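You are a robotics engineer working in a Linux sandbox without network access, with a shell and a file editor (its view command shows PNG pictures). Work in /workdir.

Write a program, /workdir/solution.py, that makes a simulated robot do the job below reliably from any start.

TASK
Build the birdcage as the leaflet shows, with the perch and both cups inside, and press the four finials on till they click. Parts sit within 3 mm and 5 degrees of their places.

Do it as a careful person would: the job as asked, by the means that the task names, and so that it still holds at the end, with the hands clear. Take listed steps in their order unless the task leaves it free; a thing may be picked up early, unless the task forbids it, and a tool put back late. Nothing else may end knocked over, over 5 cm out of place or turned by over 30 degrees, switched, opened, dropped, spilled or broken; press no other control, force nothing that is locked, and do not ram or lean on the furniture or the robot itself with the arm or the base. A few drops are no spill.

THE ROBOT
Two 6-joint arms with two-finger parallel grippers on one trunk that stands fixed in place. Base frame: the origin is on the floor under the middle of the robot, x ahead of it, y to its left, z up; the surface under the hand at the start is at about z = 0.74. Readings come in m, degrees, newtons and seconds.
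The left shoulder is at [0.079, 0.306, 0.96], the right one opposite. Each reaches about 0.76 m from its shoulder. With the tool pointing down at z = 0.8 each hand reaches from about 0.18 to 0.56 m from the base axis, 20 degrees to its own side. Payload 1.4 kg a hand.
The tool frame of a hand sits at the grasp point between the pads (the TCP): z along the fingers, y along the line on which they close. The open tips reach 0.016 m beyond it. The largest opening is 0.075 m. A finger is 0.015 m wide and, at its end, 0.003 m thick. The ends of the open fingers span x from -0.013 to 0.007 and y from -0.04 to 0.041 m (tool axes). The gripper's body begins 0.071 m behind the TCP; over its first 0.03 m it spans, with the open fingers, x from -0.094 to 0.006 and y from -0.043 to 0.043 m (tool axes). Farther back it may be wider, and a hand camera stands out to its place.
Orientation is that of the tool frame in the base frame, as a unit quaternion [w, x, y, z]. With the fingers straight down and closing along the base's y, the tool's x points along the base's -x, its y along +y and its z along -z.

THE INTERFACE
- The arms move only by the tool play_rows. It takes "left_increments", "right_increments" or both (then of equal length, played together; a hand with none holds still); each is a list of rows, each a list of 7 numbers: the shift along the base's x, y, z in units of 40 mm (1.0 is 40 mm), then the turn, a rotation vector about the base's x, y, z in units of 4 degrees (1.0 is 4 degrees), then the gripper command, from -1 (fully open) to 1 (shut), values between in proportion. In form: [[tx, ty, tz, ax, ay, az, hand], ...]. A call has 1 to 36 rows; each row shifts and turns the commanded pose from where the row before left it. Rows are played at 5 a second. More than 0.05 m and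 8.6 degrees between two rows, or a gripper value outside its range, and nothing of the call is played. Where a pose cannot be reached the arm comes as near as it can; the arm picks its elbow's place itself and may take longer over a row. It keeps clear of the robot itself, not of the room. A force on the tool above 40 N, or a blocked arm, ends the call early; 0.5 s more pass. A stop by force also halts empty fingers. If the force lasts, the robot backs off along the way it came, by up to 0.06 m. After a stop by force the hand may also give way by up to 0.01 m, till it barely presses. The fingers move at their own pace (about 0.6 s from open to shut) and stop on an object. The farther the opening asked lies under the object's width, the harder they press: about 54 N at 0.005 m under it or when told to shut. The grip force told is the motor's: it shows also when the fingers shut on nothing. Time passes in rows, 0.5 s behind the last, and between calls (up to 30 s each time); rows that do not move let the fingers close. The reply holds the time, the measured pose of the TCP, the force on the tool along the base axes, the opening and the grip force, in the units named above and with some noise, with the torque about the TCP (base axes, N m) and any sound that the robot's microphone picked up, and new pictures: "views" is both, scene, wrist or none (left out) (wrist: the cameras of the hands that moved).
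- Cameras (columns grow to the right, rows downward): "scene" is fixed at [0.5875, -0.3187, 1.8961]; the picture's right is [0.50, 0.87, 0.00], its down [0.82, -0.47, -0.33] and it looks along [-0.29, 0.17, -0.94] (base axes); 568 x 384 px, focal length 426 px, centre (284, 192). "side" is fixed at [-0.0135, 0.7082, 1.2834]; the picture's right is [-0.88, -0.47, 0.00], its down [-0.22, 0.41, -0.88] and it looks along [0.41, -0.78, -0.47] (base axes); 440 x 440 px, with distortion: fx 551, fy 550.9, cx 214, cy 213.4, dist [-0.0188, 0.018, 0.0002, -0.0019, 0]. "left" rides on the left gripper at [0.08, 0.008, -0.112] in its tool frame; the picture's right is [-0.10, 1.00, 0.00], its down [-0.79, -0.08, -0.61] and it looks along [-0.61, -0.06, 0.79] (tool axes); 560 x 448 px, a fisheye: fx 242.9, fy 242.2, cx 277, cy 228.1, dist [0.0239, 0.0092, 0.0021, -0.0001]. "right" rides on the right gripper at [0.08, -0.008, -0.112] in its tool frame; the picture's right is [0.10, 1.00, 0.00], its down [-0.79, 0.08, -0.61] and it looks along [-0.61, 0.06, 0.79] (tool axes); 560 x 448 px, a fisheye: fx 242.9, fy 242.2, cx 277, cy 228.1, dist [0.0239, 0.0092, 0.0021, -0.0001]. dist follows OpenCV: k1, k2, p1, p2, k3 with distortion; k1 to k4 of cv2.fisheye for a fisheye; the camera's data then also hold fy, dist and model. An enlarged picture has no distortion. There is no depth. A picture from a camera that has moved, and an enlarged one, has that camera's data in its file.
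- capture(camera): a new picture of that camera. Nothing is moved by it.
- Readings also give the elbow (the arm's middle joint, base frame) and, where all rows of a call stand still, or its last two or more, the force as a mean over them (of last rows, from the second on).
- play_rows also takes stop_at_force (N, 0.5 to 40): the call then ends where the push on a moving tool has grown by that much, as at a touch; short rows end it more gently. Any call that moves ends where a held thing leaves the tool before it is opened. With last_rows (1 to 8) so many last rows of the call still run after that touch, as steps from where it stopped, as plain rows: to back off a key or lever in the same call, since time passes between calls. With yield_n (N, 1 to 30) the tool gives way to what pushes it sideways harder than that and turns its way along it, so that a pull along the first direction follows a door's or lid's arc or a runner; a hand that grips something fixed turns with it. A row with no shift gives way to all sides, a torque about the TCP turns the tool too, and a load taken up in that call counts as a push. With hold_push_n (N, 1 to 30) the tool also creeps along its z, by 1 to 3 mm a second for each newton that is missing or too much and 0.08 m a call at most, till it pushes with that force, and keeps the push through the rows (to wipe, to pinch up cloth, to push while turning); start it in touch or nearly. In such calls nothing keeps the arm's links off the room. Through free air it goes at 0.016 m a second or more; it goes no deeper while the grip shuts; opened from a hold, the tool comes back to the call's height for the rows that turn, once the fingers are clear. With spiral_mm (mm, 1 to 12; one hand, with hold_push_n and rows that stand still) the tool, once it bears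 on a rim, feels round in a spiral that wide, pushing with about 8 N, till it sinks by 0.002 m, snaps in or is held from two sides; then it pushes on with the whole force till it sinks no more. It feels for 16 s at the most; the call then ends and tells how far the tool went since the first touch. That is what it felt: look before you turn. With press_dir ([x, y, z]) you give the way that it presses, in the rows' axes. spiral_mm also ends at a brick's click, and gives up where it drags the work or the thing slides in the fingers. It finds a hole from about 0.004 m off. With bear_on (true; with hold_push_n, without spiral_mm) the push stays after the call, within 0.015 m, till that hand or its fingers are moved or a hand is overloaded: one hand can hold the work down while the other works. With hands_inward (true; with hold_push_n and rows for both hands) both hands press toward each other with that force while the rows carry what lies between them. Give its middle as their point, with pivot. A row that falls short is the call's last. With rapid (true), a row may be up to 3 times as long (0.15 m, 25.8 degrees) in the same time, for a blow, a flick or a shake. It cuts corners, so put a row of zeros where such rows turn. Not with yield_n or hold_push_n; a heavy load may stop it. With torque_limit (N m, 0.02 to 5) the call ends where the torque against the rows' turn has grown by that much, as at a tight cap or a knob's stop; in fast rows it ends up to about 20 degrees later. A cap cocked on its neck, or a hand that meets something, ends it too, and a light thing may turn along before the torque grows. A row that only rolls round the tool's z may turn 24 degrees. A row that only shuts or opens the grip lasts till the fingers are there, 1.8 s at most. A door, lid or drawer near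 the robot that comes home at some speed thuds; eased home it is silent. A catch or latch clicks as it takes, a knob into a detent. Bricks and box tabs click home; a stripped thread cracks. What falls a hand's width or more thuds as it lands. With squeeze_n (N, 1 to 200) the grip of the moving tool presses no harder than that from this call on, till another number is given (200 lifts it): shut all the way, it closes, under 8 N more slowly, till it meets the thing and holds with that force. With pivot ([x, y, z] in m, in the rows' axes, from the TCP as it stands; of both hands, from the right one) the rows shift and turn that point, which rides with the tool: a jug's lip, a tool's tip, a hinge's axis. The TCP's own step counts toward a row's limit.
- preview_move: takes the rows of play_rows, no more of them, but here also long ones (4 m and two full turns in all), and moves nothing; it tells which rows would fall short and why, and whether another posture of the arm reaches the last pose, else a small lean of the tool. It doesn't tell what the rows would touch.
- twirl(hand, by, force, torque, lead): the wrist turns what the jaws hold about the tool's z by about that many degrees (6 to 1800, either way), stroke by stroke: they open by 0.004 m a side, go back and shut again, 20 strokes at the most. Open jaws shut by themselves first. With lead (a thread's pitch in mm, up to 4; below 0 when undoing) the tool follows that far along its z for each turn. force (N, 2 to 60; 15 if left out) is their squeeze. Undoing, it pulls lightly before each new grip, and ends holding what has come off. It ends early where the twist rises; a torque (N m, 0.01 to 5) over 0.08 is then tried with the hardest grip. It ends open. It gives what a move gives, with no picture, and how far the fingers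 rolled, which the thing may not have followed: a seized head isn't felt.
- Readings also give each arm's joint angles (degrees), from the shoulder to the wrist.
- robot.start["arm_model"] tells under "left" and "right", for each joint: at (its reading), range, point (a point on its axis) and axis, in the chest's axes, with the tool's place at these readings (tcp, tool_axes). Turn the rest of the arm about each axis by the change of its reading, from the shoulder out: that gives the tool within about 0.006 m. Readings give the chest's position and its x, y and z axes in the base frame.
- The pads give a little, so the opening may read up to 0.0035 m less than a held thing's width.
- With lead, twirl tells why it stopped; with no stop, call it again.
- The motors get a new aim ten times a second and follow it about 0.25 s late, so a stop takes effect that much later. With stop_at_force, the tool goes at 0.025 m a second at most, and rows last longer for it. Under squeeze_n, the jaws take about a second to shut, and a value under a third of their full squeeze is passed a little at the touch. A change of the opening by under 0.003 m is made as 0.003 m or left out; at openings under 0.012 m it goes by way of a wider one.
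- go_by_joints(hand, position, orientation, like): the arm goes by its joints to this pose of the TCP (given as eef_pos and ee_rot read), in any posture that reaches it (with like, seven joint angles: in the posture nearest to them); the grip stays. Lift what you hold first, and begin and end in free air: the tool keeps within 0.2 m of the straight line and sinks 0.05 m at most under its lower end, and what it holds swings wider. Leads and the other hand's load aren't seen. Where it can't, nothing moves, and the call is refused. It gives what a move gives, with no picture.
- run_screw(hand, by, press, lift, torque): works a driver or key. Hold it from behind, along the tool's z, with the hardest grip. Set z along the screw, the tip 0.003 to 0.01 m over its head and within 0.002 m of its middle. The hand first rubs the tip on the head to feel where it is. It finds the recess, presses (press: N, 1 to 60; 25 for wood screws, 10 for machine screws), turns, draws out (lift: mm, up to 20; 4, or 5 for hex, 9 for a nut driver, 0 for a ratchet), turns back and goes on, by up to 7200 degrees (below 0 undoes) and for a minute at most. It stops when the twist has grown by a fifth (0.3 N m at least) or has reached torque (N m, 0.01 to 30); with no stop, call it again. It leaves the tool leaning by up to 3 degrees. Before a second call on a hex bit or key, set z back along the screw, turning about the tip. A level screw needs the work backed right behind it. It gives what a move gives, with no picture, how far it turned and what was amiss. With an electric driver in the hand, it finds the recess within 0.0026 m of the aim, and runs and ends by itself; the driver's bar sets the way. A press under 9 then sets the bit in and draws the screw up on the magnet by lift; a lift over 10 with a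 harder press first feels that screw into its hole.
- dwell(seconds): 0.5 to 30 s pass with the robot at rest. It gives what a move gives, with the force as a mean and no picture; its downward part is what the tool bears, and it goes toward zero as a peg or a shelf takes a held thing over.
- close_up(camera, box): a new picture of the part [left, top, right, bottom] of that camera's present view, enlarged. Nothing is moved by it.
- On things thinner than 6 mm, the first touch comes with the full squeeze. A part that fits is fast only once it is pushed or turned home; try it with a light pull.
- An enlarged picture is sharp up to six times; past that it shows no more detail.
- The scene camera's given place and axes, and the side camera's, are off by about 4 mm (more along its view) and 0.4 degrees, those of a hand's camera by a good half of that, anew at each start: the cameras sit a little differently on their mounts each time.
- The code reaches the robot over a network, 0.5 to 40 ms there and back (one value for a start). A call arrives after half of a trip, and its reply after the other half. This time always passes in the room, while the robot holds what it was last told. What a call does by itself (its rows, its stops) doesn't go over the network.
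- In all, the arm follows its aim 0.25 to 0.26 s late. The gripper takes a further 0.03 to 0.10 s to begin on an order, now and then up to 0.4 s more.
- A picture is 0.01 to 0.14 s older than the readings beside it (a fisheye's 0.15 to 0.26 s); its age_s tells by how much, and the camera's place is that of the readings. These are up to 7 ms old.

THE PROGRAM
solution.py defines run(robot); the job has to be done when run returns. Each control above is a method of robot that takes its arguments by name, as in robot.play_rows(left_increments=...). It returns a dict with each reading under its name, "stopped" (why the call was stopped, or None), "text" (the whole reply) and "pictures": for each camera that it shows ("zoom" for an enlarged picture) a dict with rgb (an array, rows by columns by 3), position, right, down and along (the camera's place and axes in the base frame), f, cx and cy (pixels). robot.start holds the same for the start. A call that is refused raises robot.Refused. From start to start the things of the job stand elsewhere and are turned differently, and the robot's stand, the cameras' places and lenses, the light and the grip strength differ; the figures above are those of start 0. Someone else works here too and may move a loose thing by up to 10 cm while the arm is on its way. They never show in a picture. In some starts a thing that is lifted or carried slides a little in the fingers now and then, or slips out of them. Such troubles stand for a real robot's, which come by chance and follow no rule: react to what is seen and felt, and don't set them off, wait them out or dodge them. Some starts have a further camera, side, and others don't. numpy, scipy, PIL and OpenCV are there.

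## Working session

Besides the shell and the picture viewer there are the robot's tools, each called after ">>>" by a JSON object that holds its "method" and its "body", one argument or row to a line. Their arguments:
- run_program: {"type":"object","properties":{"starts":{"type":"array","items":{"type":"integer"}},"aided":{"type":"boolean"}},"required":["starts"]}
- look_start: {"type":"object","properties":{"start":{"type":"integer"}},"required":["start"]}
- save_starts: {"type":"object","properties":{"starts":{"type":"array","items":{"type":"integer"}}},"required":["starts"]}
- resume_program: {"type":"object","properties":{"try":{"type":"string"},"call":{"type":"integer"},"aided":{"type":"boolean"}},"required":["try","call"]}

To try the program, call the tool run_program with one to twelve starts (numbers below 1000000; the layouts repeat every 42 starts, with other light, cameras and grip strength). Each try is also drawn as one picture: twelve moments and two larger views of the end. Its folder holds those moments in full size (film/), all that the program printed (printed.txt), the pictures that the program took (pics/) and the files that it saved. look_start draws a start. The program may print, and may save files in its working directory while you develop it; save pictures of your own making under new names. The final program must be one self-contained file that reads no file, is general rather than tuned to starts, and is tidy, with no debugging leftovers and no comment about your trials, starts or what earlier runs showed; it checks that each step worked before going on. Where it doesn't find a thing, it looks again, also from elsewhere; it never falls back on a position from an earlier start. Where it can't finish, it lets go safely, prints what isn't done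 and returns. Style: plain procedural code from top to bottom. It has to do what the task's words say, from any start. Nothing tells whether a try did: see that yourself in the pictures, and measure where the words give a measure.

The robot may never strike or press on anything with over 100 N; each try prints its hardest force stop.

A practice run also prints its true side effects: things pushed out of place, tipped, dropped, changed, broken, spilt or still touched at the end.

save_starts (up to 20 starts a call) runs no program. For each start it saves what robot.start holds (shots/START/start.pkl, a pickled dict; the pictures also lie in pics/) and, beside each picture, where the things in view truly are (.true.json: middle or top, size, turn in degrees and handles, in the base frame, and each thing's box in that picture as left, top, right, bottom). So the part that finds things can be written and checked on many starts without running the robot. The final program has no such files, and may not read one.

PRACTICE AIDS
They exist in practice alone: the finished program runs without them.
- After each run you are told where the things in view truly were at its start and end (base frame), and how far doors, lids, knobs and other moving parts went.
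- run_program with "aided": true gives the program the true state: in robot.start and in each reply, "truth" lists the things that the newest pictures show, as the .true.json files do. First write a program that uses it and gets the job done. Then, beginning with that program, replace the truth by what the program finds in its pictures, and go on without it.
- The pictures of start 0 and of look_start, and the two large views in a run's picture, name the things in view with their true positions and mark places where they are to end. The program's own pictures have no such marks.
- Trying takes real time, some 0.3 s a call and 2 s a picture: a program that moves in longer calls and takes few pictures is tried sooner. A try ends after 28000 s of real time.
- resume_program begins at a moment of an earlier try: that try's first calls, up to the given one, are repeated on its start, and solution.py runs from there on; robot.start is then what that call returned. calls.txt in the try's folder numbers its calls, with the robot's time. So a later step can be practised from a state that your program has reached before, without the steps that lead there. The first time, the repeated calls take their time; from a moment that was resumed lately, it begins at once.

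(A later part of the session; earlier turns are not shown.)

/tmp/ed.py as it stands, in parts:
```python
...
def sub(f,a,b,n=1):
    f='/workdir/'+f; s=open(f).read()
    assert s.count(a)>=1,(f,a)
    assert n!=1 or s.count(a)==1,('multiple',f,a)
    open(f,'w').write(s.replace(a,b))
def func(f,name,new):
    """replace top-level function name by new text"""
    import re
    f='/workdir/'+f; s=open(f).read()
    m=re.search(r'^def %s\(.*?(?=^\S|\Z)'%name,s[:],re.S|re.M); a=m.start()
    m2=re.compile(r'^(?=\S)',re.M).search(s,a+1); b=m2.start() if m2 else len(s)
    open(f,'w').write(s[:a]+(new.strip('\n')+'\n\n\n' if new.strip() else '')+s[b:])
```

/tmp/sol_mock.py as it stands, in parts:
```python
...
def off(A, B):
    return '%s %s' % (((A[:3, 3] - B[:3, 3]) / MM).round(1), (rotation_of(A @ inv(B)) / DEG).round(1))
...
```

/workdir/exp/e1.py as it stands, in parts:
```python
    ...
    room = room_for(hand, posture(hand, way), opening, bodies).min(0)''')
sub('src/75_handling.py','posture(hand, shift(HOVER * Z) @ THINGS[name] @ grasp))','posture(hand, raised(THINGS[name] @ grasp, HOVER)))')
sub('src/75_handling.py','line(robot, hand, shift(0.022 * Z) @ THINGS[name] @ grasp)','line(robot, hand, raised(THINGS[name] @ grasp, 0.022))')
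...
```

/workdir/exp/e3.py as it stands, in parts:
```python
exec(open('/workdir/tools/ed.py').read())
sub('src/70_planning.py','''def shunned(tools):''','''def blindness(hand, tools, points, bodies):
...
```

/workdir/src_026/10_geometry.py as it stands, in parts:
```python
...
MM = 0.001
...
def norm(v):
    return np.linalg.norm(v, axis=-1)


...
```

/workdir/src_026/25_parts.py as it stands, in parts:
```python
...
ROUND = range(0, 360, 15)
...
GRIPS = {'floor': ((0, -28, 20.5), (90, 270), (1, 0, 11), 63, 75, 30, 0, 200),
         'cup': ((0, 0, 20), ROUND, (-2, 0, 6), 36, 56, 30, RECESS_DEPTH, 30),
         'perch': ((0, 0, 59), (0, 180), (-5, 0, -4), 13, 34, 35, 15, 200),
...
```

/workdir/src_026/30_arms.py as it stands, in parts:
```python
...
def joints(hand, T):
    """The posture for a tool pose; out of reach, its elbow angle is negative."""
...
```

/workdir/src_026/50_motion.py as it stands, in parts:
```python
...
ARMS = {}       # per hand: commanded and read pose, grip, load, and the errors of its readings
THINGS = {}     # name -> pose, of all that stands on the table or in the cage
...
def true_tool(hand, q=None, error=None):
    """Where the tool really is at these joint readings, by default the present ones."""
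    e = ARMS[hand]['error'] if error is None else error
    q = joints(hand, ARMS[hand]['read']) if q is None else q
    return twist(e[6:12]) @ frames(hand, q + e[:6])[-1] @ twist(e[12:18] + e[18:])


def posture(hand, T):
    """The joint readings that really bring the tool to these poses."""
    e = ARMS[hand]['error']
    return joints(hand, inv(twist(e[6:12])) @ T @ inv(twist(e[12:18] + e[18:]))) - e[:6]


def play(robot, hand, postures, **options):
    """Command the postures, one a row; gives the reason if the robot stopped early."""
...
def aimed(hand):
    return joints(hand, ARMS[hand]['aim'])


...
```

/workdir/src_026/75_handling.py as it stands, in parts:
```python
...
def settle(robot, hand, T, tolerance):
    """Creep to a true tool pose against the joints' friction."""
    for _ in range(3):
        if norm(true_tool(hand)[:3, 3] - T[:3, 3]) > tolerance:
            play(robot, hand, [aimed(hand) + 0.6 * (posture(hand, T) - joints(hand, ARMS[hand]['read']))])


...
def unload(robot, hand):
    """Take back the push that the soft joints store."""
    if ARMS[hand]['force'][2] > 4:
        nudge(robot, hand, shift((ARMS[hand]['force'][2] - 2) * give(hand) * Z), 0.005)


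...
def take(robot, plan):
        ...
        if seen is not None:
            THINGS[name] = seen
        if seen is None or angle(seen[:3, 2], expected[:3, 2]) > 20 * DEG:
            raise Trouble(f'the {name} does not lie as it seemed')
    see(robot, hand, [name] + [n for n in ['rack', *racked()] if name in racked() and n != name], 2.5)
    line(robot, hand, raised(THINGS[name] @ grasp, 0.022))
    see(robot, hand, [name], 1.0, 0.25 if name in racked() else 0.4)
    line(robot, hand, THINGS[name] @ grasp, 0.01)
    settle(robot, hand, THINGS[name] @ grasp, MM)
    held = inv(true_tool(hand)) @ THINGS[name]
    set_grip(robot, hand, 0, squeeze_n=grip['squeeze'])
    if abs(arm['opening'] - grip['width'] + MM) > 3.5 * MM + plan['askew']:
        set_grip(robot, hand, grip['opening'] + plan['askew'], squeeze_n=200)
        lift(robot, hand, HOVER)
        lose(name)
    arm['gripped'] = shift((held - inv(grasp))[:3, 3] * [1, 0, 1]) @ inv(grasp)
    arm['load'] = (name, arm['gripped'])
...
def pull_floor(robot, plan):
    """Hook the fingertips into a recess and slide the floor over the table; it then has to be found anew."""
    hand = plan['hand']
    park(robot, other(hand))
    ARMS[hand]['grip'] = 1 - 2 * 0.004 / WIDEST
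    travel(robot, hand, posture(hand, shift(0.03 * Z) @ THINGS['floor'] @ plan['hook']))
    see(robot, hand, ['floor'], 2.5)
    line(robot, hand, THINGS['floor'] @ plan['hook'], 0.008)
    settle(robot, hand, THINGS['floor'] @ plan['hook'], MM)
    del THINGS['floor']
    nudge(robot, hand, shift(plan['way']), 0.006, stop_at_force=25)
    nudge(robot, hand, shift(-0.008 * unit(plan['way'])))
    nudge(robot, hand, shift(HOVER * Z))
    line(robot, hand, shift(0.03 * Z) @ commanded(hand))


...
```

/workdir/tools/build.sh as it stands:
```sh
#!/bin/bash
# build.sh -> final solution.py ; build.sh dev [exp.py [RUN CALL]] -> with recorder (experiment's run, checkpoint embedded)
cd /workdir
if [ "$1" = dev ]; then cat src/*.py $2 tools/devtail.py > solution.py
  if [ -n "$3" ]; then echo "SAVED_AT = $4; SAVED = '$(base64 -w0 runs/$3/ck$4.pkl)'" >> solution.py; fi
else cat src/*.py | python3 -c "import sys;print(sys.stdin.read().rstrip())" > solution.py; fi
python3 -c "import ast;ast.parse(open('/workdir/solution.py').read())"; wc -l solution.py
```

View /workdir/my/t.png

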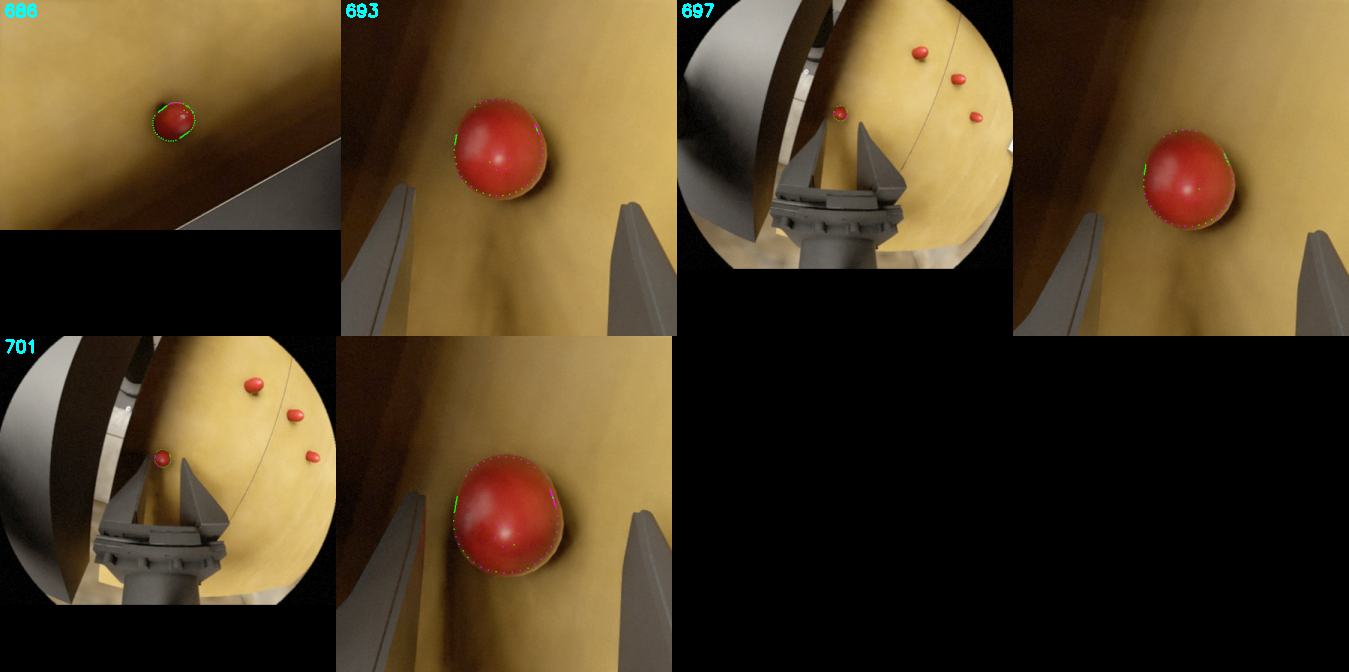

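```bash
cd /workdir && cat src/55_looking.py src/60_survey.py
```

```text
# ---------------------------------------------------------------- looking with a hand's camera

def enlarged(robot, name, cam, points):
    """A close-up of a camera's view that holds these points."""
    pixels = project(cam, points)
    rows, columns = cam['rgb'].shape[:2]
    aspect, least = (np.array([columns / rows, 1]), 26) if name == 'scene' else (np.ones(2), 42)
    half = min(max((np.ptp(pixels, axis=0) / aspect).max() / 2 + 6, least), rows / 2.7) * aspect
    middle = np.clip((pixels.min(0) + pixels.max(0)) / 2, half, [columns, rows] - half)
    reply = robot.close_up(camera=name, box=[int(v) for v in (*(middle - half), *(middle + half))])
    return dict(camera(reply['pictures']['zoom']), T=cam['T'], screens=cam['screens'])


def corners_of(bodies):
    return np.vstack([apply(T, s['corners']) for part, T in bodies for s in part['solids']])


def mount(hand, cams):
    """Give pictures of a hand the camera's true place, and the fingers and other arm as screens."""
    arm, tool = ARMS[hand], true_tool(hand)
    fingers = dict(finger_shape(arm['opening'] / MM / 2), blur=1.5 * MM)
    for cam in cams:
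        cam.update(T=tool @ arm['mount'], screens=[(fingers, tool)] + arm_bodies(other(hand)))
    return cams


def snapshot(robot, hand):
    cam = camera(robot.capture(camera=hand)['pictures'][hand])
    ARMS[hand]['read'] = cam['T'] @ inv(ARMS[hand]['told mount'])
    return mount(hand, [cam])[0]


def find_mount(hand, picture):
    """Where a hand's camera really sits, from the open fingers in its picture."""
    arm, cam = ARMS[hand], camera(picture)
    arm['told mount'] = cam['T'] = inv(arm['read']) @ cam['T']
    fits = [fit([cam], [(finger_shape(37.45), np.eye(4))], freedom(cam['T'], [2.5] * 3, [0.25] * 3)) for _ in range(3)]
    arm['mount'] = inv(max(fits, key=lambda f: f['share'])['move']) @ cam['T']


def error_slopes(hand):
    """The twist of the true tool for a unit of each error."""
    e, back = ARMS[hand]['error'], inv(true_tool(hand))
    moves = [true_tool(hand, error=e + 1e-6 * step) @ back for step in np.eye(len(e))]
    return np.array([np.r_[T[:3, 3], T[2, 1], T[0, 2], T[1, 0]] for T in moves]).T / 1e-6


def forget_nearby(hand):
    """What was learnt about the error nearby fades as the arm moves on."""
    arm, q = ARMS[hand], joints(hand, ARMS[hand]['read'])
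    keep = np.r_[np.ones(18), [np.exp(-norm(q - arm['looked from']) - 0.01)] * 6]
    arm['error'] = arm['error'] * keep
    arm['doubt'] = arm['doubt'] * np.outer(keep, keep) + np.diag((1 - keep ** 2) * ERROR_SPREAD ** 2)
    arm['looked from'] = q


def locate(hand, cams, names, slack, least=0.4):
    """Fit things to a hand's pictures, and share the correction between the arm's errors and their place.

    Slack is how far (mm) the things may have slid on the table, all together."""
    arm = ARMS[hand]
    forget_nearby(hand)
    mount(hand, cams)
    bodies, slopes = bodies_of(names), error_slopes(hand)
    middle = corners_of(bodies).mean(0)
    size = norm((corners_of(bodies) - middle)[:, :2]).max()
    own = freedom(shift(middle), (slack, slack, 0), (0, 0, min(slack * MM / size / DEG, 15)))
    spread = slopes @ arm['doubt'] @ slopes.T + own.T @ own
    twists = np.linalg.cholesky(spread).T
    screens = [PLATFORM] + bodies_of(name for name in THINGS if name not in names)
    screens += load_bodies(hand) + load_bodies(other(hand))
    found = fit(cams, bodies, twists, screens)
    for scale in (1.6, 3, 2.2):
        wider = fit(cams, bodies, twists * scale, screens) if found['share'] < 0.6 else found
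        found = wider if wider['share'] > found['share'] + 0.015 * scale else found
    if found['share'] < least:
        return False
    seen = np.linalg.solve(spread, found['twist'])
    slid = twist(own.T @ own @ seen)
    tool = slid @ inv(found['move']) @ true_tool(hand)
    gain = arm['doubt'] @ slopes.T @ inv(spread)
    arm['error'] = arm['error'] - arm['doubt'] @ slopes.T @ seen
    arm['doubt'] = arm['doubt'] - gain @ (spread - found['unsure'].T @ found['unsure']) @ gain.T
    for _ in range(2):
        rest = inv(true_tool(hand)) @ tool
        arm['error'][18:] += np.r_[rest[:3, 3], rotation_of(rest)]
    for name in names:
        THINGS[name] = slid @ THINGS[name]
    mount(hand, cams)
    return True


def viewpoints(hand, point, distances, room, tilts=(-15, 0, 15, 30, 45)):
    """Clear postures from which the hand looks at a point."""
    poses = [shift(point) @ pointing(yaw, tilt) @ shift(0, 0, -d) for yaw in np.arange(24) * 15 * DEG
             for tilt in np.array(tilts) * DEG for d in distances]
    q = posture(hand, np.array(poses))
    q = q[leeway(q) > 10 * DEG]
    return q[room_for(hand, q, WIDEST, surroundings(hand)) > room] if len(q) else q


def calibrate(robot, hand, sights):
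    """Learn an arm's errors by looking at things whose places are known, from postures far apart."""
    used = []
    for names, slack in sights:
        options = viewpoints(hand, corners_of(bodies_of(names)).mean(0), (0.15, 0.2, 0.25), 0.045)
        options = options[np.abs(options[:, 5]) < 75 * DEG]
        if len(options):
            apart = np.min([norm((options - q) * [1, 1, 1, 1, 1, 0.5]) for q in used], 0) if used else leeway(options)
            travel(robot, hand, options[apart.argmax()])
            if locate(hand, [snapshot(robot, hand)], names, slack):
                used.append(aimed(hand))
    if not used:
        lose('floor')


# ---------------------------------------------------------------- finding things from above

WORK_AREA = ((0.16, 0.76), (-0.8, 0.62))      # in x and in y


def landing(cam, points, height, bases):
    """The spots on the table, or on top of one of the bases, that show at these points from this height over them."""
    pixels = project(cam, points)
    spots = on_level(cam, pixels, TABLE + height)
    for part, T in sorted(bodies_of(bases), key=lambda body: body[1][2, 3]):
        low, high = part['blocks'][0]
        higher = on_level(cam, pixels, T[2, 3] + high[2] + height)
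        local = apply(inv(T), higher)
        spots = np.where(((local > low) & (local < high))[..., :2].all(-1, keepdims=True), higher, spots)
    return spots - height * Z


def covered(cam, points, bases=()):
    """Which points are out of the picture, or show behind or in front of a known thing other than the bases."""
    beyond = landing(cam, points, 2 * MM, bases) + 2 * MM * Z
    screens = [PLATFORM] + bodies_of(THINGS) + cam['screens']
    far = norm(points - cam['T'][:3, 3]) > cam.get('range', np.inf)
    return far | ~in_frame(cam, project(cam, points)) | hidden(cam['T'][:3, 3], beyond, screens)


def scan(cam, bodies, yaws, count, bases):
    """The likeliest few places for bodies that are given in a frame standing on the table."""
    size = norm(corners_of(bodies)[:, :2]).max()
    cell, grain = (0.11, 0.005) if size > 0.05 else (0.05, 0.002)
    colours = np.unique(np.hstack([part['edges'][:, 12] for part, _ in bodies])).astype(int)
    fits = np.max([colour_map(cam, COLOURS[c]) for c in colours], 0)
    coloured = on_level(cam, np.argwhere(fits > 0.3)[:, ::-1], TABLE + 0.01)[:, :2]
    shifts = np.array(list(itertools.product(np.arange(-0.55 * cell, 0.55 * cell, grain), repeat=2)))
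    found = []
    for middle in itertools.product(*(np.arange(low, high, cell) + cell / 2 for low, high in WORK_AREA)):
        if (np.abs(coloured - middle).max(1) < cell / 2 + size / 4).sum() < (100 if size > 0.05 else 2):
            continue
        spots = np.c_[shifts + middle, np.full(len(shifts), TABLE + 0.008)]
        free = shifts[~covered(cam, spots, bases)]
        level = int(np.clip(np.log2(grain * cam['f'] / norm(spots[0] - cam['T'][:3, 3])) + 0.6, 0, 3))
        for yaw in yaws if len(free) else []:
            moved = [(part, place(*middle, TABLE, yaw) @ T) for part, T in bodies]
            e = expected_edges(cam, moved, [], np.eye(6)[:2])
            pick = RNG.permutation(len(e['pixels']))[:200]
            if len(pick) > 20:
                score = match(cam, e, pick, free, level) / (len(pick) + 30)
                found.append((score.max(), *(free[score.argmax()] + middle), yaw))
    best = []
    for _, x, y, yaw in sorted(found, reverse=True):
        if len(best) < count and all(np.hypot(x - T[0, 3], y - T[1, 3]) > min(size, 0.04) for T in best):
            best.append(place(x, y, TABLE, yaw))
    return best


def overlap(cam, part, T):
    """How well a body's silhouette and the patch of its colour round it cover each other, from 0 to 1."""
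    hull = cv2.convexHull((project(cam, corners_of([(part, T)])) * 16).astype(np.int32))
    inside = cv2.fillConvexPoly(np.zeros(cam['rgb'].shape[:2], np.float32), hull, 1, shift=4)
    size = int(np.sqrt(inside.sum()) / 3) * 2 + 1
    seen = colour_map(cam, COLOURS[int(part['edges'][0, 12])]) * cv2.dilate(inside, np.ones((size, size)))
    return np.minimum(seen, inside).sum() / (np.maximum(seen, inside).sum() + 1)


def examine(robot, source, cam, guess, variants, favour=0.0):
    """Fit each variant of a thing to a close-up round a guess: the best one's share, index and place."""
    bodies = [[(part, guess @ T) for part, T in variant] for variant in variants]
    zoom = enlarged(robot, source, cam, corners_of(sum(bodies, [])))
    size = norm(corners_of(variants[0])[:, :2]).max()
    ahead = unit(guess[:3, 3] - cam['T'][:3, 3])
    twists = np.vstack([freedom(guess, (4, 4, 0), (0, 0, min(0.3 / size, 20))), np.r_[ahead * 6 * MM, 0, 0, 0]])
    fits = [fit([zoom], variant, twists, [PLATFORM] + bodies_of(THINGS)) for variant in bodies]
    covers = [overlap(zoom, variant[0][0], f['move'] @ variant[0][1]) for f, variant in zip(fits, bodies)]
    k = int(np.argmax(np.array([f['share'] for f in fits]) + 2.5 * np.array(covers) + favour))
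    T = fits[k]['move'] @ guess
    T = place(*on_level(cam, project(cam, T[:3, 3]), guess[2, 3]), yaw_of(T))
    return max(fits[k]['share'] * min(fits[k]['count'] / 40, 1), covers[k] - 0.3), k, T


def rests_of(name):
    """The ways a loose thing may lie on the table: the yaws to scan, and the poses to tell apart up close."""
    if name in FINIALS or name in CUPS and name in FALLEN:
        return np.arange(0, 360, 45), [turn(a * DEG * Z) @ lying(name) for a in range(0, 360, 60)] + [np.eye(4)]
    yaws = {'floor': np.arange(0, 180, 8), 'roof': np.arange(0, 180, 8), 'leaflet': np.arange(-15, 16, 5)}
    return yaws.get(name, [0]), [np.eye(4)] + [turn(np.pi * Z)] * (name == 'floor')


def parts_on(name):
    return {'rack': {part: IN_RACK[part] for part in racked()}, 'floor': PLACED}.get(name, {})


def enter(name, T):
    THINGS.update({name: T, **{part: T @ seat for part, seat in parts_on(name).items()}})


def spot(robot, source, cam, names):
    """Look for things of one kind in a picture, and enter those that are found."""
    names = [name for name in names if name not in [*THINGS, *PLACED, *in_hand()]]
    if not names:
        return
    yaws, rests = rests_of(names[0])
    variants = [[(shape_of(name), rest @ T) for name, T in {names[0]: np.eye(4), **parts_on(names[0])}.items()]
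                for rest in rests]
    bases = [base for base in ('floor', 'rack', 'roof') if base in THINGS and FALLEN & {*names} & {*CUPS, *FINIALS}]
    alike = bodies_of(name for name in [*FINIALS, 'door panel'] if name in THINGS and names[0] in FINIALS)
    doubtful = []
    for guess in scan(cam, variants[0], np.array(yaws) * DEG, len(names) + 3, bases):
        point = guess[:3, 3] + 0.008 * Z
        if names and not covered(cam, point[None], bases)[0]:
            guess[:3, 3] = landing(cam, point, 0.008, bases)
            share, k, T = examine(robot, source, cam, guess, variants)
            if hidden(cam['T'][:3, 3], T[None, :3, 3] + 0.008 * Z, alike, 8 * MM)[0]:
                continue
            if share > 0.55 and vacant(T):
                enter(names.pop(0), T @ rests[k])
            elif share > 0.35 and not any(norm((tried - T)[:2, 3]) < 0.025 for tried in SPOILT):
                doubtful.append((share, T, rests[k]))
    for _, T, rest in sorted(doubtful, key=lambda d: -d[0]):
        if names and vacant(T):
            enter(names.pop(0), T @ rest)


def vacant(T):
    """Whether no known thing takes up this spot."""
    return gap(carried(T, np.array([[0, 0, 0.008, 0.0]])), bodies_of(THINGS)) > 3 * MM


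def from_above(robot):
    cam = camera(robot.capture(camera='scene')['pictures']['scene'])
    return dict(cam, screens=arm_bodies('left') + arm_bodies('right'))


def spot_all(robot, source, cam):
    for names in (['floor'], ['roof'], ['leaflet'], ['rack'], ['water cup'], FINIALS, ['seed cup']):
        spot(robot, source, cam, names)


def in_hand():
    return [arm['load'][0] for arm in ARMS.values() if arm['load']]


def racked():
    """The parts that ought to stand in the rack."""
    return [name for name in IN_RACK if name not in [*PLACED, *FALLEN, *in_hand()]]


def missing():
    return [name for name in ['floor', 'rack', 'roof', *IN_RACK, *CUPS, *FINIALS] if name not in [*THINGS, *in_hand()]]


def footing(name, T):
    """The level frame under a thing at this pose, on the table or on whatever it has landed on."""
    level = corners_of([(shape_of(name), T)])[:, 2].min()
    return place(*apply(T, grip_of(name)['point'])[:2], level if level > TABLE + 6 * MM else TABLE, yaw_of(T))


def loose():
    return [name for name in ['roof', *CUPS, *FINIALS] if name in THINGS and name not in PLACED
            and (name in FALLEN or footing(name, THINGS[name])[2, 3] == TABLE)]


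def forget_moved(robot, cam):
    """Forget the loose things that a picture from above no longer shows at their places."""
    for name in loose():
        T = THINGS.pop(name)
        guess = footing(name, T)
        if covered(cam, guess[None, :3, 3] + 0.008 * Z)[0] \
                or examine(robot, 'scene', cam, guess, [[(shape_of(name), inv(guess) @ T)]])[0] > 0.4:
            THINGS[name] = T


def search_by_hand(robot, above):
    """Look for what is missing with the hands' cameras, above all where the picture from above is blind."""
    spots = np.array([(*spot, TABLE + 0.008) for spot in itertools.product(*(np.arange(*s, 0.02) for s in WORK_AREA))])
    blind, screens = spots[covered(above, spots)], [PLATFORM] + bodies_of(THINGS)
    for x, y in itertools.product((0.28, 0.45, 0.6), (-0.15, -0.45, 0.15)):
        hand = 'left' if y > 0 else 'right'
        options = viewpoints(hand, (x, y, TABLE), (0.22, 0.3), 0.045) if missing() and not ARMS[hand]['load'] else []
        if len(options):
            near = blind[norm(blind[:, :2] - (x, y)) < 0.2]
            lenses = (true_tool(hand, options) @ ARMS[hand]['mount'])[:, :3, 3]
            unseen = np.array([hidden(lens, near, screens).sum() for lens in lenses])
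            score = np.minimum(leeway(options), 0.5) - 0.02 * unseen + RNG.normal(size=len(options)) * 0.1
            park(robot, other(hand))
            travel(robot, hand, options[score.argmax()])
            spot_all(robot, hand, dict(snapshot(robot, hand), range=0.52))


def survey(robot, anew=False):
    """Find whatever is not known, from above and failing that with the hands' cameras."""
    if not (missing() or anew):
        return
    for hand in ARMS:
        park(robot, hand)
    above = from_above(robot)
    forget_moved(robot, above)
    spot_all(robot, 'scene', above)
    search_by_hand(robot, above)
    for name in [name for name in missing() if name in IN_RACK and 'rack' in THINGS]:
        FALLEN.discard(name)        # it may have dropped back into its slot, which the hand will see
        THINGS[name] = THINGS['rack'] @ IN_RACK[name]
    if missing():
        raise Trouble('nowhere to be seen: ' + ', '.join(missing()))


def wake(robot):
    for table in (THINGS, PLACED, FALLEN, SPOILT):
        table.clear()
    for hand in SIDE:
        T = reading(robot.start, hand)
        ARMS[hand] = {'aim': T, 'grip': -1.0, 'load': None, 'heard': '', 'error': np.zeros(len(ERROR_SPREAD)),
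                      'doubt': np.diag(ERROR_SPREAD ** 2), 'looked from': joints(hand, T)}
    take_readings(robot.start)
    for hand in SIDE:
        find_mount(hand, robot.start['pictures'][hand])
```

```bash
cd /workdir && cat > my/mv.py <<'E'
import pickle,sys,numpy as np
np.set_printoptions(precision=1,suppress=True,linewidth=200)
m=pickle.load(open(f'/workdir/runs/{sys.argv[1]}/moves.pkl','rb'))
for c,d in m:
    if int(sys.argv[3])<=c<=int(sys.argv[4]):
        a,r,f,t=d[sys.argv[2]]
        print(c,'aim',a[:3,3]*1000,'read',r[:3,3]*1000,'F',np.array(f))
E
python3 my/mv.py 026_start116 right 908 920
python3 - <<'E'
import pickle,glob,numpy as np
for r in sorted(glob.glob('/workdir/runs/02[3-6]_start*')):
    try: m=pickle.load(open(r+'/moves.pkl','rb'))
    except Exception as e: continue
    big=[(c,h,np.round(np.linalg.norm(d[h][2]))) for c,d in m for h in d if np.linalg.norm(d[h][2])>18]
    # keep only first of streaks
    out=[];last=-9
    for c,h,f in big:
        if c-last>3: out.append([c,h[0],f])
        else: out[-1][2]=max(out[-1][2],f)
        last=c
    print(r[-12:],' '.join('%d%s:%d'%tuple(o) for o in out))
E
```

```text
910 aim [ 219.7 -290.9  775.2] read [ 218.7 -290.7  776.3] F [-0.8 -0.2  1.8]
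913 aim [ 216.  -291.6  752.8] read [ 214.6 -290.2  758.3] F [  4.1 -11.5  24.6]
914 aim [ 216.6 -292.1  751. ] read [ 213.4 -289.5  756.9] F [  2.2 -15.1  32.1]
915 aim [ 218.2 -293.4  748.6] read [ 213.3 -289.   759.1] F [ 0.2 -5.5 12.4]
916 aim [ 214.9 -290.6  755.3] read [ 212.2 -288.5  758.1] F [ -0.2 -11.7  22.4]
917 aim [ 214.9 -290.6  755.3] read [ 213.4 -287.7  758.4] F [ 1.9 -8.2 16. ]
918 aim [ 220.6 -290.3  785.7] read [ 219.9 -290.9  783.1] F [ 0.  -0.1 -1.7]
919 aim [256.7 -15.2 957.5] read [258.8 -20.4 950.7] F [-0.2 -1.6 -1.1]
920 aim [256.7 -15.2 957.5] read [255.6 -15.9 952.9] F [ 0.4  0.  -1.2]
023_start103 129r:19
023_start105 607l:18 750r:24 767r:38 800r:25 820r:32 852l:23 872l:25 902l:21 966r:24 981r:29 1013r:25 1032r:29 1063r:22 1081r:19 1109l:25 1146r:20 1161r:27 1193l:24 1211l:25 1245l:24 1263l:27
/023_start98 754r:19 784r:24 818r:21 850r:24
/023_start99 1041r:26 1130l:24
024_start103 176r:19 752l:20 803r:24 887r:22
024_start106 763r:25
024_start107 260r:19 817l:29 866r:23 908r:18
/024_start99 146l:31 473l:19 875r:21
025_start109 
025_start112 116r:31 160r:27 456l:18 725r:27 753r:20 792r:19 837r:20 879r:19
025_start113 60r:31 260l:22 267l:20 628l:19 812l:23
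025_start114 133r:19 766r:18 853r:20
026_start116 913r:36 945r:28 993r:25 1079l:18
026_start117 63r:19 85r:20 90r:18 104r:34 754r:20 835l:23
026_start118 742r:20 781r:24 867l:20
026_start119 774r:18 816r:21
```

```bash
cd /workdir && python3 - <<'E'
exec(open('/workdir/tools/ed.py').read())
sub('src/25_parts.py',"'cup': ((0, 0, 20), ROUND","'cup': ((0, 0, 23.5), ROUND")
func('src/75_handling.py','settle','''def settle(robot, hand, T):
    """Creep to a true tool pose against the joints' friction; where the fingertips bear on something, ease off."""
    for _ in range(3):
        if ARMS[hand]['force'][2] < 10 and norm(true_tool(hand)[:3, 3] - T[:3, 3]) > MM:
            play(robot, hand, [aimed(hand) + 0.6 * (posture(hand, T) - joints(hand, ARMS[hand]['read']))])
    if ARMS[hand]['force'][2] >= 10:
        unload(robot, hand)
''')
sub('src/75_handling.py',"settle(robot, hand, THINGS[name] @ grasp, MM)","settle(robot, hand, THINGS[name] @ grasp)")
sub('src/75_handling.py',"settle(robot, hand, THINGS['floor'] @ plan['hook'], MM)","settle(robot, hand, THINGS['floor'] @ plan['hook'])")
E
grep -n "settle(" src/*; cat src/70_planning.py
```

```text
src/75_handling.py:3:def settle(robot, hand, T):
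src/75_handling.py:128:    settle(robot, hand, THINGS[name] @ grasp)
src/75_handling.py:191:    settle(robot, hand, THINGS['floor'] @ plan['hook'])
# ---------------------------------------------------------------- choosing grasps and places

HOVER = 0.05        # how far over a thing the open hand stops to look at it
CLEAR = 0.025       # how far over its seat's mouth a part is brought
TILTS = np.array([pointing(0, tilt) for tilt in np.arange(-180, 180, 5) * DEG])


def grasps_of(name, T, askew=False):
    """Tool poses in a thing's frame that close about level and come from above while it stands at T.

    Askew, they take no heed of how it is turned."""
    grip, upright = grip_of(name), turn(-rotation_of(T) * bool(askew))
    yaws = np.array([shift(grip['point']) @ upright @ turn(yaw * Z) for yaw in grip['yaws']])
    grasps = np.vstack(yaws[:, None] @ TILTS @ shift(-grip['pad']))
    tools = T @ grasps
    return grasps[(np.abs(tools[:, 2, 1]) < 0.27) & (tools[:, 2, 2] < -0.55)]


def raised(tools, height):
    """Tool poses higher up by so much; those by the robot's platform are drawn away from it as well."""
    result = np.array(tools)
    result[..., :3, 3] += height * (Z + X * np.clip((0.21 - tools[..., 0, 3:]) / 0.03, 0, 1))
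    return result


def ease(hand, tools, height):
    """How well tool poses, and the way up from them, suit an arm; below -5 they cannot be taken.

    An arm that is nearly stretched out has little reach in hand, and wobbles."""
    low, high = posture(hand, tools), posture(hand, raised(tools, height))
    free, elbow = np.minimum(leeway(low), leeway(high)), np.minimum(low[..., 2], high[..., 2])
    tilt = np.arctan2(-tools[..., 2, 0], -tools[..., 2, 2])
    score = np.minimum(free / (25 * DEG), 1) - 0.5 * (tilt / (45 * DEG) - 0.25) ** 2 - 2 * np.abs(tools[..., 2, 1])
    score -= (np.clip(62 * DEG - elbow, 0, 1) / (25 * DEG)) ** 2
    return np.where((free > 4 * DEG) & (np.abs(tilt) < 56 * DEG), score, -9)


def roominess(hand, tools, height, opening, bodies):
    """The same for the room round the hand."""
    way = np.array([raised(tools, h) for h in np.linspace(0, height, int(height / 0.03) + 2)])
    room = room_for(hand, posture(hand, way), opening, bodies).min(0)
    return np.where(room > 2.5 * MM, np.minimum(room / (8 * MM), 1), -9)


def blindness(hand, tools, points, bodies):
    """How nearly the bodies hide these points from the hand's camera at these tool poses, from 0 to 1."""
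    lenses, points = (tools @ ARMS[hand]['mount'])[:, None, :3, 3], points[:, None]
    sight = points + np.linspace(0.15, 0.9, 14)[:, None] * (lenses - points)
    return np.clip(1 - gap(np.pad(sight, ((0, 0), (0, 0), (0, 1))), bodies) / 0.01, 0, 1)


def shunned(tools):
    """How like these tool poses are to grasps that have failed."""
    return sum(np.exp(-((tools - T) ** 2 * [1, 1, 1, 600]).sum((-1, -2)) / 0.6) for T in SPOILT)


def plan_move(name, goals, drop, costs=0.0, askew=0.0):
    """The best hand, grasp and goal for lifting a thing and lowering it by so much to a goal.

    Askew is how much wider the hand opens in order to pinch it whichever way it lies."""
    start, goals, opening, plans = THINGS[name], np.array(goals), grip_of(name)['opening'] + askew, []
    for hand in ARMS:
        grasps = grasps_of(name, start, askew)
        grasps = grasps[ease(hand, start @ grasps, HOVER) > -5]
        score = ease(hand, goals[:, None] @ grasps, drop) - np.reshape(costs, (-1, 1))
        score += ease(hand, start @ grasps, HOVER) - np.minimum(0.7 * shunned(start @ grasps), 2.5)
        useful = np.nonzero(score.max(0) > -5)[0]
        if not len(useful):
            continue
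        bodies = obstacles(name) if name == 'floor' else obstacles()
        score[:, useful] += roominess(hand, start @ grasps[useful], HOVER, opening, bodies)
        order = np.argsort(-score, axis=None)[:min((score > -4).sum(), 3000)]
        for first in range(0, len(order), 200):
            goal, grasp = np.unravel_index(order[first:first + 200], score.shape)
            tools = goals[goal] @ grasps[grasp]
            total = score[goal, grasp] + roominess(hand, tools, drop, opening, obstacles(name))
            if name not in PANELS:
                up = grip_of(name)['depth'] * Z
                total -= blindness(hand, shift(up) @ tools, goals[goal, :3, 3] + up / 3, obstacles(name)[1:])
            k = total.argmax()
            if total[k] > -4:
                plans.append({'score': total[k], 'name': name, 'hand': hand, 'grasp': grasps[grasp[k]],
                              'goal': goals[goal[k]], 'askew': askew})
                break
    return best_of(plans)


def best_of(plans):
    return max(filter(None, plans), key=lambda plan: plan['score'], default=None)


def approach_of(name):
    """How high over its seat a part arrives: a panel has to pass the posts' pins too."""
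    return grip_of(name)['depth'] + CLEAR + (0.015 if name in PANELS else 0)


def reach(name, floors):
    """For floor poses and each of a part's seats, how well the best grasp suits both taking and fitting."""
    goals = floors[:, None, None] @ SEATS[kind_of(name)]
    result = np.full(goals.shape[:3], -9.0)
    for hand in ARMS:
        grasps = grasps_of(name, THINGS[name])
        taking = ease(hand, THINGS[name] @ grasps, HOVER)
        for grasp, score in zip(grasps[taking > -5], taking[taking > -5]):
            result = np.maximum(result, np.minimum(score, ease(hand, goals @ grasp, approach_of(name))))
    return result.max(-1)


def worst_reach(names, floors, free):
    """How well like parts can be shared out among these seats, judged by the hardest one."""
    table = [reach(name, floors) for name in names]
    return np.max([np.min([np.ones(len(floors))] + [row[:, k] for row, k in zip(table, order)], 0)
                   for order in itertools.permutations(free, len(names))], 0)


def free_seats(name):
    taken = [T[:3, 3] for T in PLACED.values()] + [np.ones(3)]
    return [k for k, seat in enumerate(SEATS[kind_of(name)]) if norm(taken - seat[0, :3, 3]).min() > MM]


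@contextlib.contextmanager
def imagining(floor, placed):
    """Plan as if the floor lay at this pose with these further parts, as {name: seat}, built in."""
    saved = dict(THINGS), dict(PLACED)
    PLACED.update(placed)
    THINGS.update({name: floor @ seat for name, seat in PLACED.items()}, floor=floor)
    yield
    for table, entries in zip((THINGS, PLACED), saved):
        table.clear()
        table.update(entries)


def rehearse(names, known):
    """Plans that fit all these parts, in the order whose hardest move is the easiest; none if they cannot be."""
    key = tuple((name, *free_seats(name)) for name in names)
    if key not in known:
        orders, floor = [], THINGS['floor']
        for name, k in [(name, k) for name in names for k in free_seats(name)]:
            plan = plan_move(name, floor @ SEATS[kind_of(name)][k], approach_of(name))
            if plan:
                with imagining(floor, {name: inv(floor) @ plan['goal']}):
                    orders.append([plan] + rehearse([like for like in names if like != name], known))
        known[key] = max((plans for plans in orders if len(plans) == len(names)), key=merit, default=[])
    return known[key]


def merit(plans):
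    scores = [plan['score'] for plan in plans] or [-9]
    return min(scores) + 0.1 * np.mean(scores)


def footprint(T, margin):
    """The floor's place and the room round it, as a body."""
    return bulk(((-106 - margin, -81 - margin, 0), (106 + margin, 81 + margin, 200))), T


def floor_places():
    """Poses in front of the robot where the floor would be clear of all big things."""
    floors = np.array([place(x, y, TABLE, yaw * DEG) for x in np.arange(0.28, 0.43, 0.02)
                       for y in np.arange(-0.2, 0.15, 0.02) for yaw in range(0, 360, 15)])
    balls = carried(floors, part_balls(SHAPES['floor']))
    room = gap(balls, bodies_of(name for name in THINGS if name not in ['floor', *CUPS, *FINIALS]))
    return floors[(room > 0.018) & (balls[..., 0].min(1) > 0.215)]


def rehearse_cage(floor):
    """The merit of the hardest step of building the cage on a floor that lies at this pose."""
    placed, merits = {}, []
    for step in (['perch'], POSTS, PANELS[:3], ['door panel'], ['roof']):
        with imagining(floor, placed):
            plans = rehearse(step, {})
        placed.update({plan['name']: inv(floor) @ plan['goal'] for plan in plans})
        merits.append(merit(plans))
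    return min(merits)


def work_place():
    """Where the floor should lie so that the arms can bring every part to its seat."""
    floors = floor_places()
    score = worst_reach(POSTS, floors, range(4))
    best = np.argsort(-score)[:150]
    floors, score = floors[best], score[best]
    for names in (['perch'], ['long panel'], ['door panel'], ['short panel 1', 'short panel 2'], ['roof']):
        score = np.minimum(score, worst_reach(names, floors, range(len(names))))
    score = np.minimum(score, [handiness(FINIALS[0], shift(-0.25 * Y) @ T[None], T)[0] for T in floors])
    score += [0.1 * np.clip((plan_move('floor', [T], 0.03) or {'score': 0})['score'] / 3, 0, 1) for T in floors]
    rehearsed = []
    for k in np.argsort(-score)[:10]:
        rehearsed.append((rehearse_cage(floors[k]), k))
        if max(rehearsed)[0] > 3.7 - 0.15 * len(rehearsed):
            break
    if max(rehearsed)[0] < -5:
        raise Trouble('there is no place to build the cage')
    return floors[max(rehearsed)[1]]


def plan_floor(goal):
    """Bring the floor to its place, or as near to it as one grasp allows."""
    floors = floor_places()
    floors = floors[gap(carried(floors, part_balls(SHAPES['floor'])), bodies_of(CUPS + FINIALS)) > 0.012]
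    costs = 1.5 + 4 * norm(floors[:, :3, 3] - goal[:3, 3]) + 0.7 * norm(floors[:, :3, 0] - goal[:3, 0])
    return plan_move('floor', [goal, *floors], 0.03, np.r_[0, costs])


def handiness(name, spots, floor):
    """How well a round part could be brought from each of these spots to the hardest of its seats."""
    grasps = np.array([[shift(grip_of(name)['point']) @ pointing(yaw * DEG, tilt * DEG) for yaw in range(0, 360, 30)]
                       for tilt in (0, 15, 30, 45)])
    result = []
    for hand in ARMS:
        taking = ease(hand, spots[:, None, None] @ grasps, HOVER).max(-1)
        fitting = ease(hand, floor @ SEATS[kind_of(name)][:, :1, None] @ grasps, approach_of(name)).max(-1)
        result.append(np.minimum(taking[:, None], fitting).max(-1))
    return np.max(result, 0).min(-1)


def room_round(name, floor):
    """What a small part has to keep out of: a cup the floor's place, a finial also the cage's shadow."""
    return footprint(floor, 70 if name in FINIALS else 15)


def lies(name):
    return THINGS[name][2, 2] < 0.7


def awkward(name, floor):
    """Whether a cup or a finial has to be moved before it can be fitted."""
    T = THINGS[name]
    near = gap(carried(T, part_balls(shape_of(name))), [room_round(name, floor)]) < 0
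    return lies(name) or near or footing(name, T)[2, 3] > TABLE or handiness(name, T[None], floor)[0] < 0.2


def plan_aside(name, floor):
    """Stand a cup or a finial on an open, handy spot; a finial that is hard to stand up is first laid handier."""
    spots = np.array([place(x, y, TABLE) for x in np.arange(0.24, 0.56, 0.04) for y in np.arange(-0.6, 0.45, 0.04)])
    balls = carried(spots, np.array([[0, 0, 0, 0.03]]))
    room = gap(balls, bodies_of(thing for thing in THINGS if thing != name))
    free = (room > 0.012) & (gap(balls, [room_round(name, floor)]) > 0)
    spots, room = spots[free], room[free]
    cost = 0.5 * norm(spots[:, :3, 3] - THINGS[name][:3, 3]) + 8 * np.maximum(0.04 - room, 0)
    cost += np.minimum(2 * (0.7 - np.minimum(handiness(name, spots, floor), 0.7)), 2)
    spots = np.vstack(spots[:, None] @ [turn(yaw * DEG * Z) for yaw in range(0, 360, 30)])
    cost = np.repeat(cost, 12)
    leans = np.array([0, 10, 20] if lies(name) else [0]) * DEG
    rests = np.array([shift(lying(name)[2, 3] * np.sin(lean) * Z) @ turn(lean * Y) for lean in leans])
    plan = plan_move(name, np.vstack(spots[:, None] @ rests), 0.03, np.ravel(cost[:, None] + 2 * leans))
    if not lies(name) or plan and plan['score'] > 1.5:
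        return plan
    grasps, laid = grasps_of(name, lying(name)), spots @ lying(name)
    grasps = grasps[(rests[-1] @ grasps)[:, 2, 2] < -0.55]
    handy = np.max([np.minimum(ease(hand, laid[:, None] @ grasps, HOVER),
                               ease(hand, (spots @ rests[-1])[:, None] @ grasps, 0.03)).max(-1) for hand in ARMS], 0)
    cost += 2 * (1 - np.maximum(handy, -1)) + (norm(spots[:, :3, 3] - THINGS[name][:3, 3]) < 0.05)
    return best_of([plan, plan_move(name, laid, 0.03, cost)]) or plan_move(name, laid, 0.03, cost, 0.011)


def plan_pull(goal):
    """Where the floor cannot be gripped: how to draw it nearer by a recess, along a line through its middle."""
    floor, bodies, plans = THINGS['floor'], obstacles('floor'), []
    turns = np.array([pointing(yaw * DEG, tilt * DEG) for yaw in ROUND for tilt in (0, 10, 20, 30, 40)])
    for (x, y), length, hand in itertools.product(RECESSES.values(), (-0.1, -0.06, 0.06, 0.1), ARMS):
        way = floor[:3, :3] @ unit(np.array([x, y, 0.0])) * length
        if gap(carried(shift(way) @ floor, part_balls(SHAPES['floor'])), bodies[1:]) < 0.01:
            continue
        tools = shift(apply(floor, (x * MM, y * MM, (FLOOR_TOP - 6) * MM))) @ turns @ shift(-FINGERTIP)
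        score = np.min([ease(hand, T, HOVER) + roominess(hand, T, HOVER, 0, bodies)
                        for T in (tools, shift(way) @ tools)], 0)
        if score.max() > -4:
            plans.append({'score': score.max() + 30 * way @ unit(goal[:3, 3] - floor[:3, 3]), 'hand': hand,
                          'hook': inv(floor) @ tools[score.argmax()], 'way': way})
    return best_of(plans)
```

```bash
cd /workdir && tools/build.sh && python3 tools/lint.py; tools/build.sh dev "" && cp -r src src_027
```

```text
2113 solution.py
unused top: ['run']
grip_of shadows {'lift'}
search_by_hand shadows {'spot'}
triple blanks 0 ends ' PLACED))\n    withdraw(robot)\n'
2236 solution.py
```

>>> {"method": "run_program", "body": {
  "starts": [121,122,123,124]
}}

```text
start 121: the program ran to its end; ended at 1162 s after 923 calls; force stops 0; side effects: none; picture: runs/027_start121/film.png
truly, at the start (base frame, m): cage floor middle [0.315, -0.11, 0.752], turned -136.0 degrees; grooved post middle [0.387, 0.321, 0.829], turned -90.0 degrees; grooved post middle [0.443, 0.321, 0.829], turned -90.0 degrees; grooved post middle [0.387, 0.269, 0.829], turned -90.0 degrees; grooved post middle [0.443, 0.269, 0.829], turned -90.0 degrees; perch middle [0.3, 0.285, 0.787], turned -90.0 degrees; seed cup middle [0.378, -0.317, 0.756], turned -8.0 degrees; water cup middle [0.63, -0.371, 0.756], turned -108.0 degrees; short panel middle [0.405, 0.209, 0.81], turned 0.0 degrees; short panel middle [0.405, 0.163, 0.81], turned 0.0 degrees; long plain panel middle [0.405, 0.117, 0.81], turned 0.0 degrees; door panel middle [0.405, 0.071, 0.81], turned 0.0 degrees; cage roof middle [0.273, -0.49, 0.78], turned -26.0 degrees; finial middle [0.526, -0.249, 0.749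], turned -170.0 degrees; finial middle [0.199, -0.277, 0.749], turned 132.0 degrees; finial middle [0.303, -0.324, 0.749], turned -97.0 degrees
truly, at the end (base frame, m): cage floor middle [0.316, -0.06, 0.752], turned 1.0 degrees; grooved post middle [0.408, -0.124, 0.831], turned 91.0 degrees; grooved post middle [0.226, 0.005, 0.831], turned -89.0 degrees; grooved post middle [0.227, -0.126, 0.831], turned 1.0 degrees; grooved post middle [0.407, 0.006, 0.831], turned -179.0 degrees; perch middle [0.316, -0.042, 0.789], turned -179.0 degrees; seed cup middle [0.267, -0.088, 0.772], turned -160.0 degrees; water cup middle [0.367, -0.088, 0.772], turned -109.0 degrees; short panel middle [0.407, -0.058, 0.828], turned -89.0 degrees; short panel middle [0.227, -0.06, 0.828], turned -89.0 degrees; long plain panel middle [0.317, 0.005, 0.828], turned 1.0 degrees; door panel middle [0.318, -0.125, 0.828], turned 1.0 degrees; cage roof middle [0.317, -0.06, 0.935], turned 0.0 degrees; finial middle [0.227, -0.126, 0.915], turned -166.0 degrees; finial middle [0.408, -0.124, 0.915], turned -151.0 degrees; finial middle [0.407, 0.006, 0.915], turned -88.0 degrees
clock 1161.7 calls 923 cpu 223

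start 122: the program ran to its end; ended at 1133 s after 878 calls; force stops 0; side effects: none; picture: runs/027_start122/film.png
truly, at the start (base frame, m): cage floor middle [0.493, 0.038, 0.752], turned 12.0 degrees; grooved post middle [0.437, 0.421, 0.829], turned -90.0 degrees; grooved post middle [0.493, 0.421, 0.829], turned -90.0 degrees; grooved post middle [0.437, 0.369, 0.829], turned -90.0 degrees; grooved post middle [0.493, 0.369, 0.829], turned -90.0 degrees; perch middle [0.35, 0.385, 0.787], turned -90.0 degrees; seed cup middle [0.425, -0.114, 0.756], turned -179.0 degrees; water cup middle [0.32, -0.197, 0.756], turned -120.0 degrees; short panel middle [0.455, 0.309, 0.81], turned 0.0 degrees; short panel middle [0.455, 0.263, 0.81], turned 0.0 degrees; long plain panel middle [0.455, 0.217, 0.81], turned 0.0 degrees; door panel middle [0.455, 0.171, 0.81], turned 0.0 degrees; cage roof middle [0.53, -0.437, 0.78], turned 106.0 degrees; finial middle [0.285, -0.049, 0.749], turned -19.0 degrees; finial middle [0.377, -0.146, 0.749], turned -123.0 degrees; finial middle [0.5, -0.151, 0.749], turned -159.0 degrees
truly, at the end (base frame, m): cage floor middle [0.316, 0.024, 0.752], turned 0.0 degrees; grooved post middle [0.406, -0.041, 0.831], turned 90.0 degrees; grooved post middle [0.406, 0.089, 0.831], turned 180.0 degrees; grooved post middle [0.225, -0.041, 0.831], turned 0.0 degrees; grooved post middle [0.225, 0.089, 0.831], turned -90.0 degrees; perch middle [0.316, 0.041, 0.789], turned -180.0 degrees; seed cup middle [0.266, -0.005, 0.772], turned -74.0 degrees; water cup middle [0.366, -0.004, 0.772], turned -59.0 degrees; short panel middle [0.406, 0.024, 0.828], turned -90.0 degrees; short panel middle [0.226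, 0.024, 0.828], turned -90.0 degrees; long plain panel middle [0.316, 0.089, 0.828], turned 0.0 degrees; door panel middle [0.316, -0.041, 0.828], turned 0.0 degrees; cage roof middle [0.316, 0.024, 0.935], turned 180.0 degrees; finial middle [0.407, 0.089, 0.915], turned -13.0 degrees; finial middle [0.225, -0.041, 0.915], turned 77.0 degrees; finial middle [0.225, 0.089, 0.915], turned 15.0 degrees
clock 1133.2 calls 878 cpu 238

start 123: the program ran to its end; ended at 1241 s after 940 calls; force stops 0; side effects: none; picture: runs/027_start123/film.png
truly, at the start (base frame, m): cage floor middle [0.541, 0.015, 0.752], turned -24.0 degrees; grooved post middle [0.487, 0.421, 0.829], turned -90.0 degrees; grooved post middle [0.543, 0.421, 0.829], turned -90.0 degrees; grooved post middle [0.487, 0.369, 0.829], turned -90.0 degrees; grooved post middle [0.543, 0.369, 0.829], turned -90.0 degrees; perch middle [0.4, 0.385, 0.787], turned -90.0 degrees; seed cup middle [0.329, 0.08, 0.756], turned -132.0 degrees; water cup middle [0.359, -0.032, 0.756], turned 68.0 degrees; short panel middle [0.505, 0.309, 0.81], turned 0.0 degrees; short panel middle [0.505, 0.263, 0.81], turned 0.0 degrees; long plain panel middle [0.505, 0.217, 0.81], turned 0.0 degrees; door panel middle [0.505, 0.171, 0.81], turned 0.0 degrees; cage roof middle [0.406, -0.366, 0.78], turned 81.0 degrees; finial middle [0.618, -0.264, 0.749], turned 95.0 degrees; finial middle [0.539, -0.134, 0.749], turned -76.0 degrees; finial middle [0.532, -0.435, 0.749], turned 121.0 degrees
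truly, at the end (base frame, m): cage floor middle [0.327, 0.036, 0.752], turned 0.0 degrees; grooved post middle [0.416, -0.03, 0.831], turned 90.0 degrees; grooved post middle [0.417, 0.1, 0.831], turned 180.0 degrees; grooved post middle [0.236, -0.029, 0.831], turned 0.0 degrees; grooved post middle [0.237, 0.102, 0.831], turned -90.0 degrees; perch middle [0.326, 0.053, 0.789], turned 180.0 degrees; seed cup middle [0.276, 0.008, 0.772], turned -57.0 degrees; water cup middle [0.377, 0.007, 0.772], turned -101.0 degrees; short panel middle [0.417, 0.036, 0.828], turned -90.0 degrees; short panel middle [0.237, 0.037, 0.828], turned -90.0 degrees; long plain panel middle [0.328, 0.101, 0.828], turned 0.0 degrees; door panel middle [0.327, -0.029, 0.828], turned 0.0 degrees; cage roof middle [0.327, 0.036, 0.935], turned 179.0 degrees; finial middle [0.237, 0.102, 0.915], turned -145.0 degrees; finial middle [0.418, 0.1, 0.915], turned -101.0 degrees; finial middle [0.416, -0.03, 0.915], turned 107.0 degrees
clock 1241.3 calls 940 cpu 269

start 124: the program ran to its end; ended at 1132 s after 863 calls; force stops 0; side effects: none; picture: runs/027_start124/film.png
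truly, at the start (base frame, m): cage floor middle [0.527, -0.034, 0.752], turned 19.0 degrees; grooved post middle [0.487, 0.371, 0.829], turned -90.0 degrees; grooved post middle [0.543, 0.371, 0.829], turned -90.0 degrees; grooved post middle [0.487, 0.319, 0.829], turned -90.0 degrees; grooved post middle [0.543, 0.319, 0.829], turned -90.0 degrees; perch middle [0.4, 0.335, 0.787], turned -90.0 degrees; seed cup middle [0.439, -0.204, 0.756], turned -121.0 degrees; water cup middle [0.262, -0.12, 0.756], turned -66.0 degrees; short panel middle [0.505, 0.259, 0.81], turned 0.0 degrees; short panel middle [0.505, 0.213, 0.81], turned 0.0 degrees; long plain panel middle [0.505, 0.167, 0.81], turned 0.0 degrees; door panel middle [0.505, 0.121, 0.81], turned 0.0 degrees; cage roof middle [0.54, -0.486, 0.78], turned -60.0 degrees; finial middle [0.291, -0.189, 0.749], turned -55.0 degrees; finial middle [0.323, -0.038, 0.749], turned 34.0 degrees; finial middle [0.527, -0.267, 0.749], turned 7.0 degrees
truly, at the end (base frame, m): cage floor middle [0.311, 0.074, 0.752], turned 90.0 degrees; grooved post middle [0.376, -0.016, 0.831], turned 90.0 degrees; grooved post middle [0.246, 0.164, 0.831], turned -90.0 degrees; grooved post middle [0.246, -0.016, 0.831], turned 0.0 degrees; grooved post middle [0.376, 0.164, 0.831], turned -180.0 degrees; perch middle [0.293, 0.075, 0.789], turned 90.0 degrees; seed cup middle [0.339, 0.024, 0.772], turned -61.0 degrees; water cup middle [0.339, 0.124, 0.772], turned -22.0 degrees; short panel middle [0.311, 0.164, 0.828], turned 0.0 degrees; short panel middle [0.311, -0.016, 0.828], turned 0.0 degrees; long plain panel middle [0.246, 0.074, 0.828], turned -90.0 degrees; door panel middle [0.377, 0.073, 0.828], turned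 -90.0 degrees; cage roof middle [0.311, 0.074, 0.934], turned 90.0 degrees; finial middle [0.376, 0.164, 0.915], turned -82.0 degrees; finial middle [0.246, 0.164, 0.915], turned 57.0 degrees; finial middle [0.246, -0.016, 0.915], turned -105.0 degrees
clock 1132.3 calls 863 cpu 237
```

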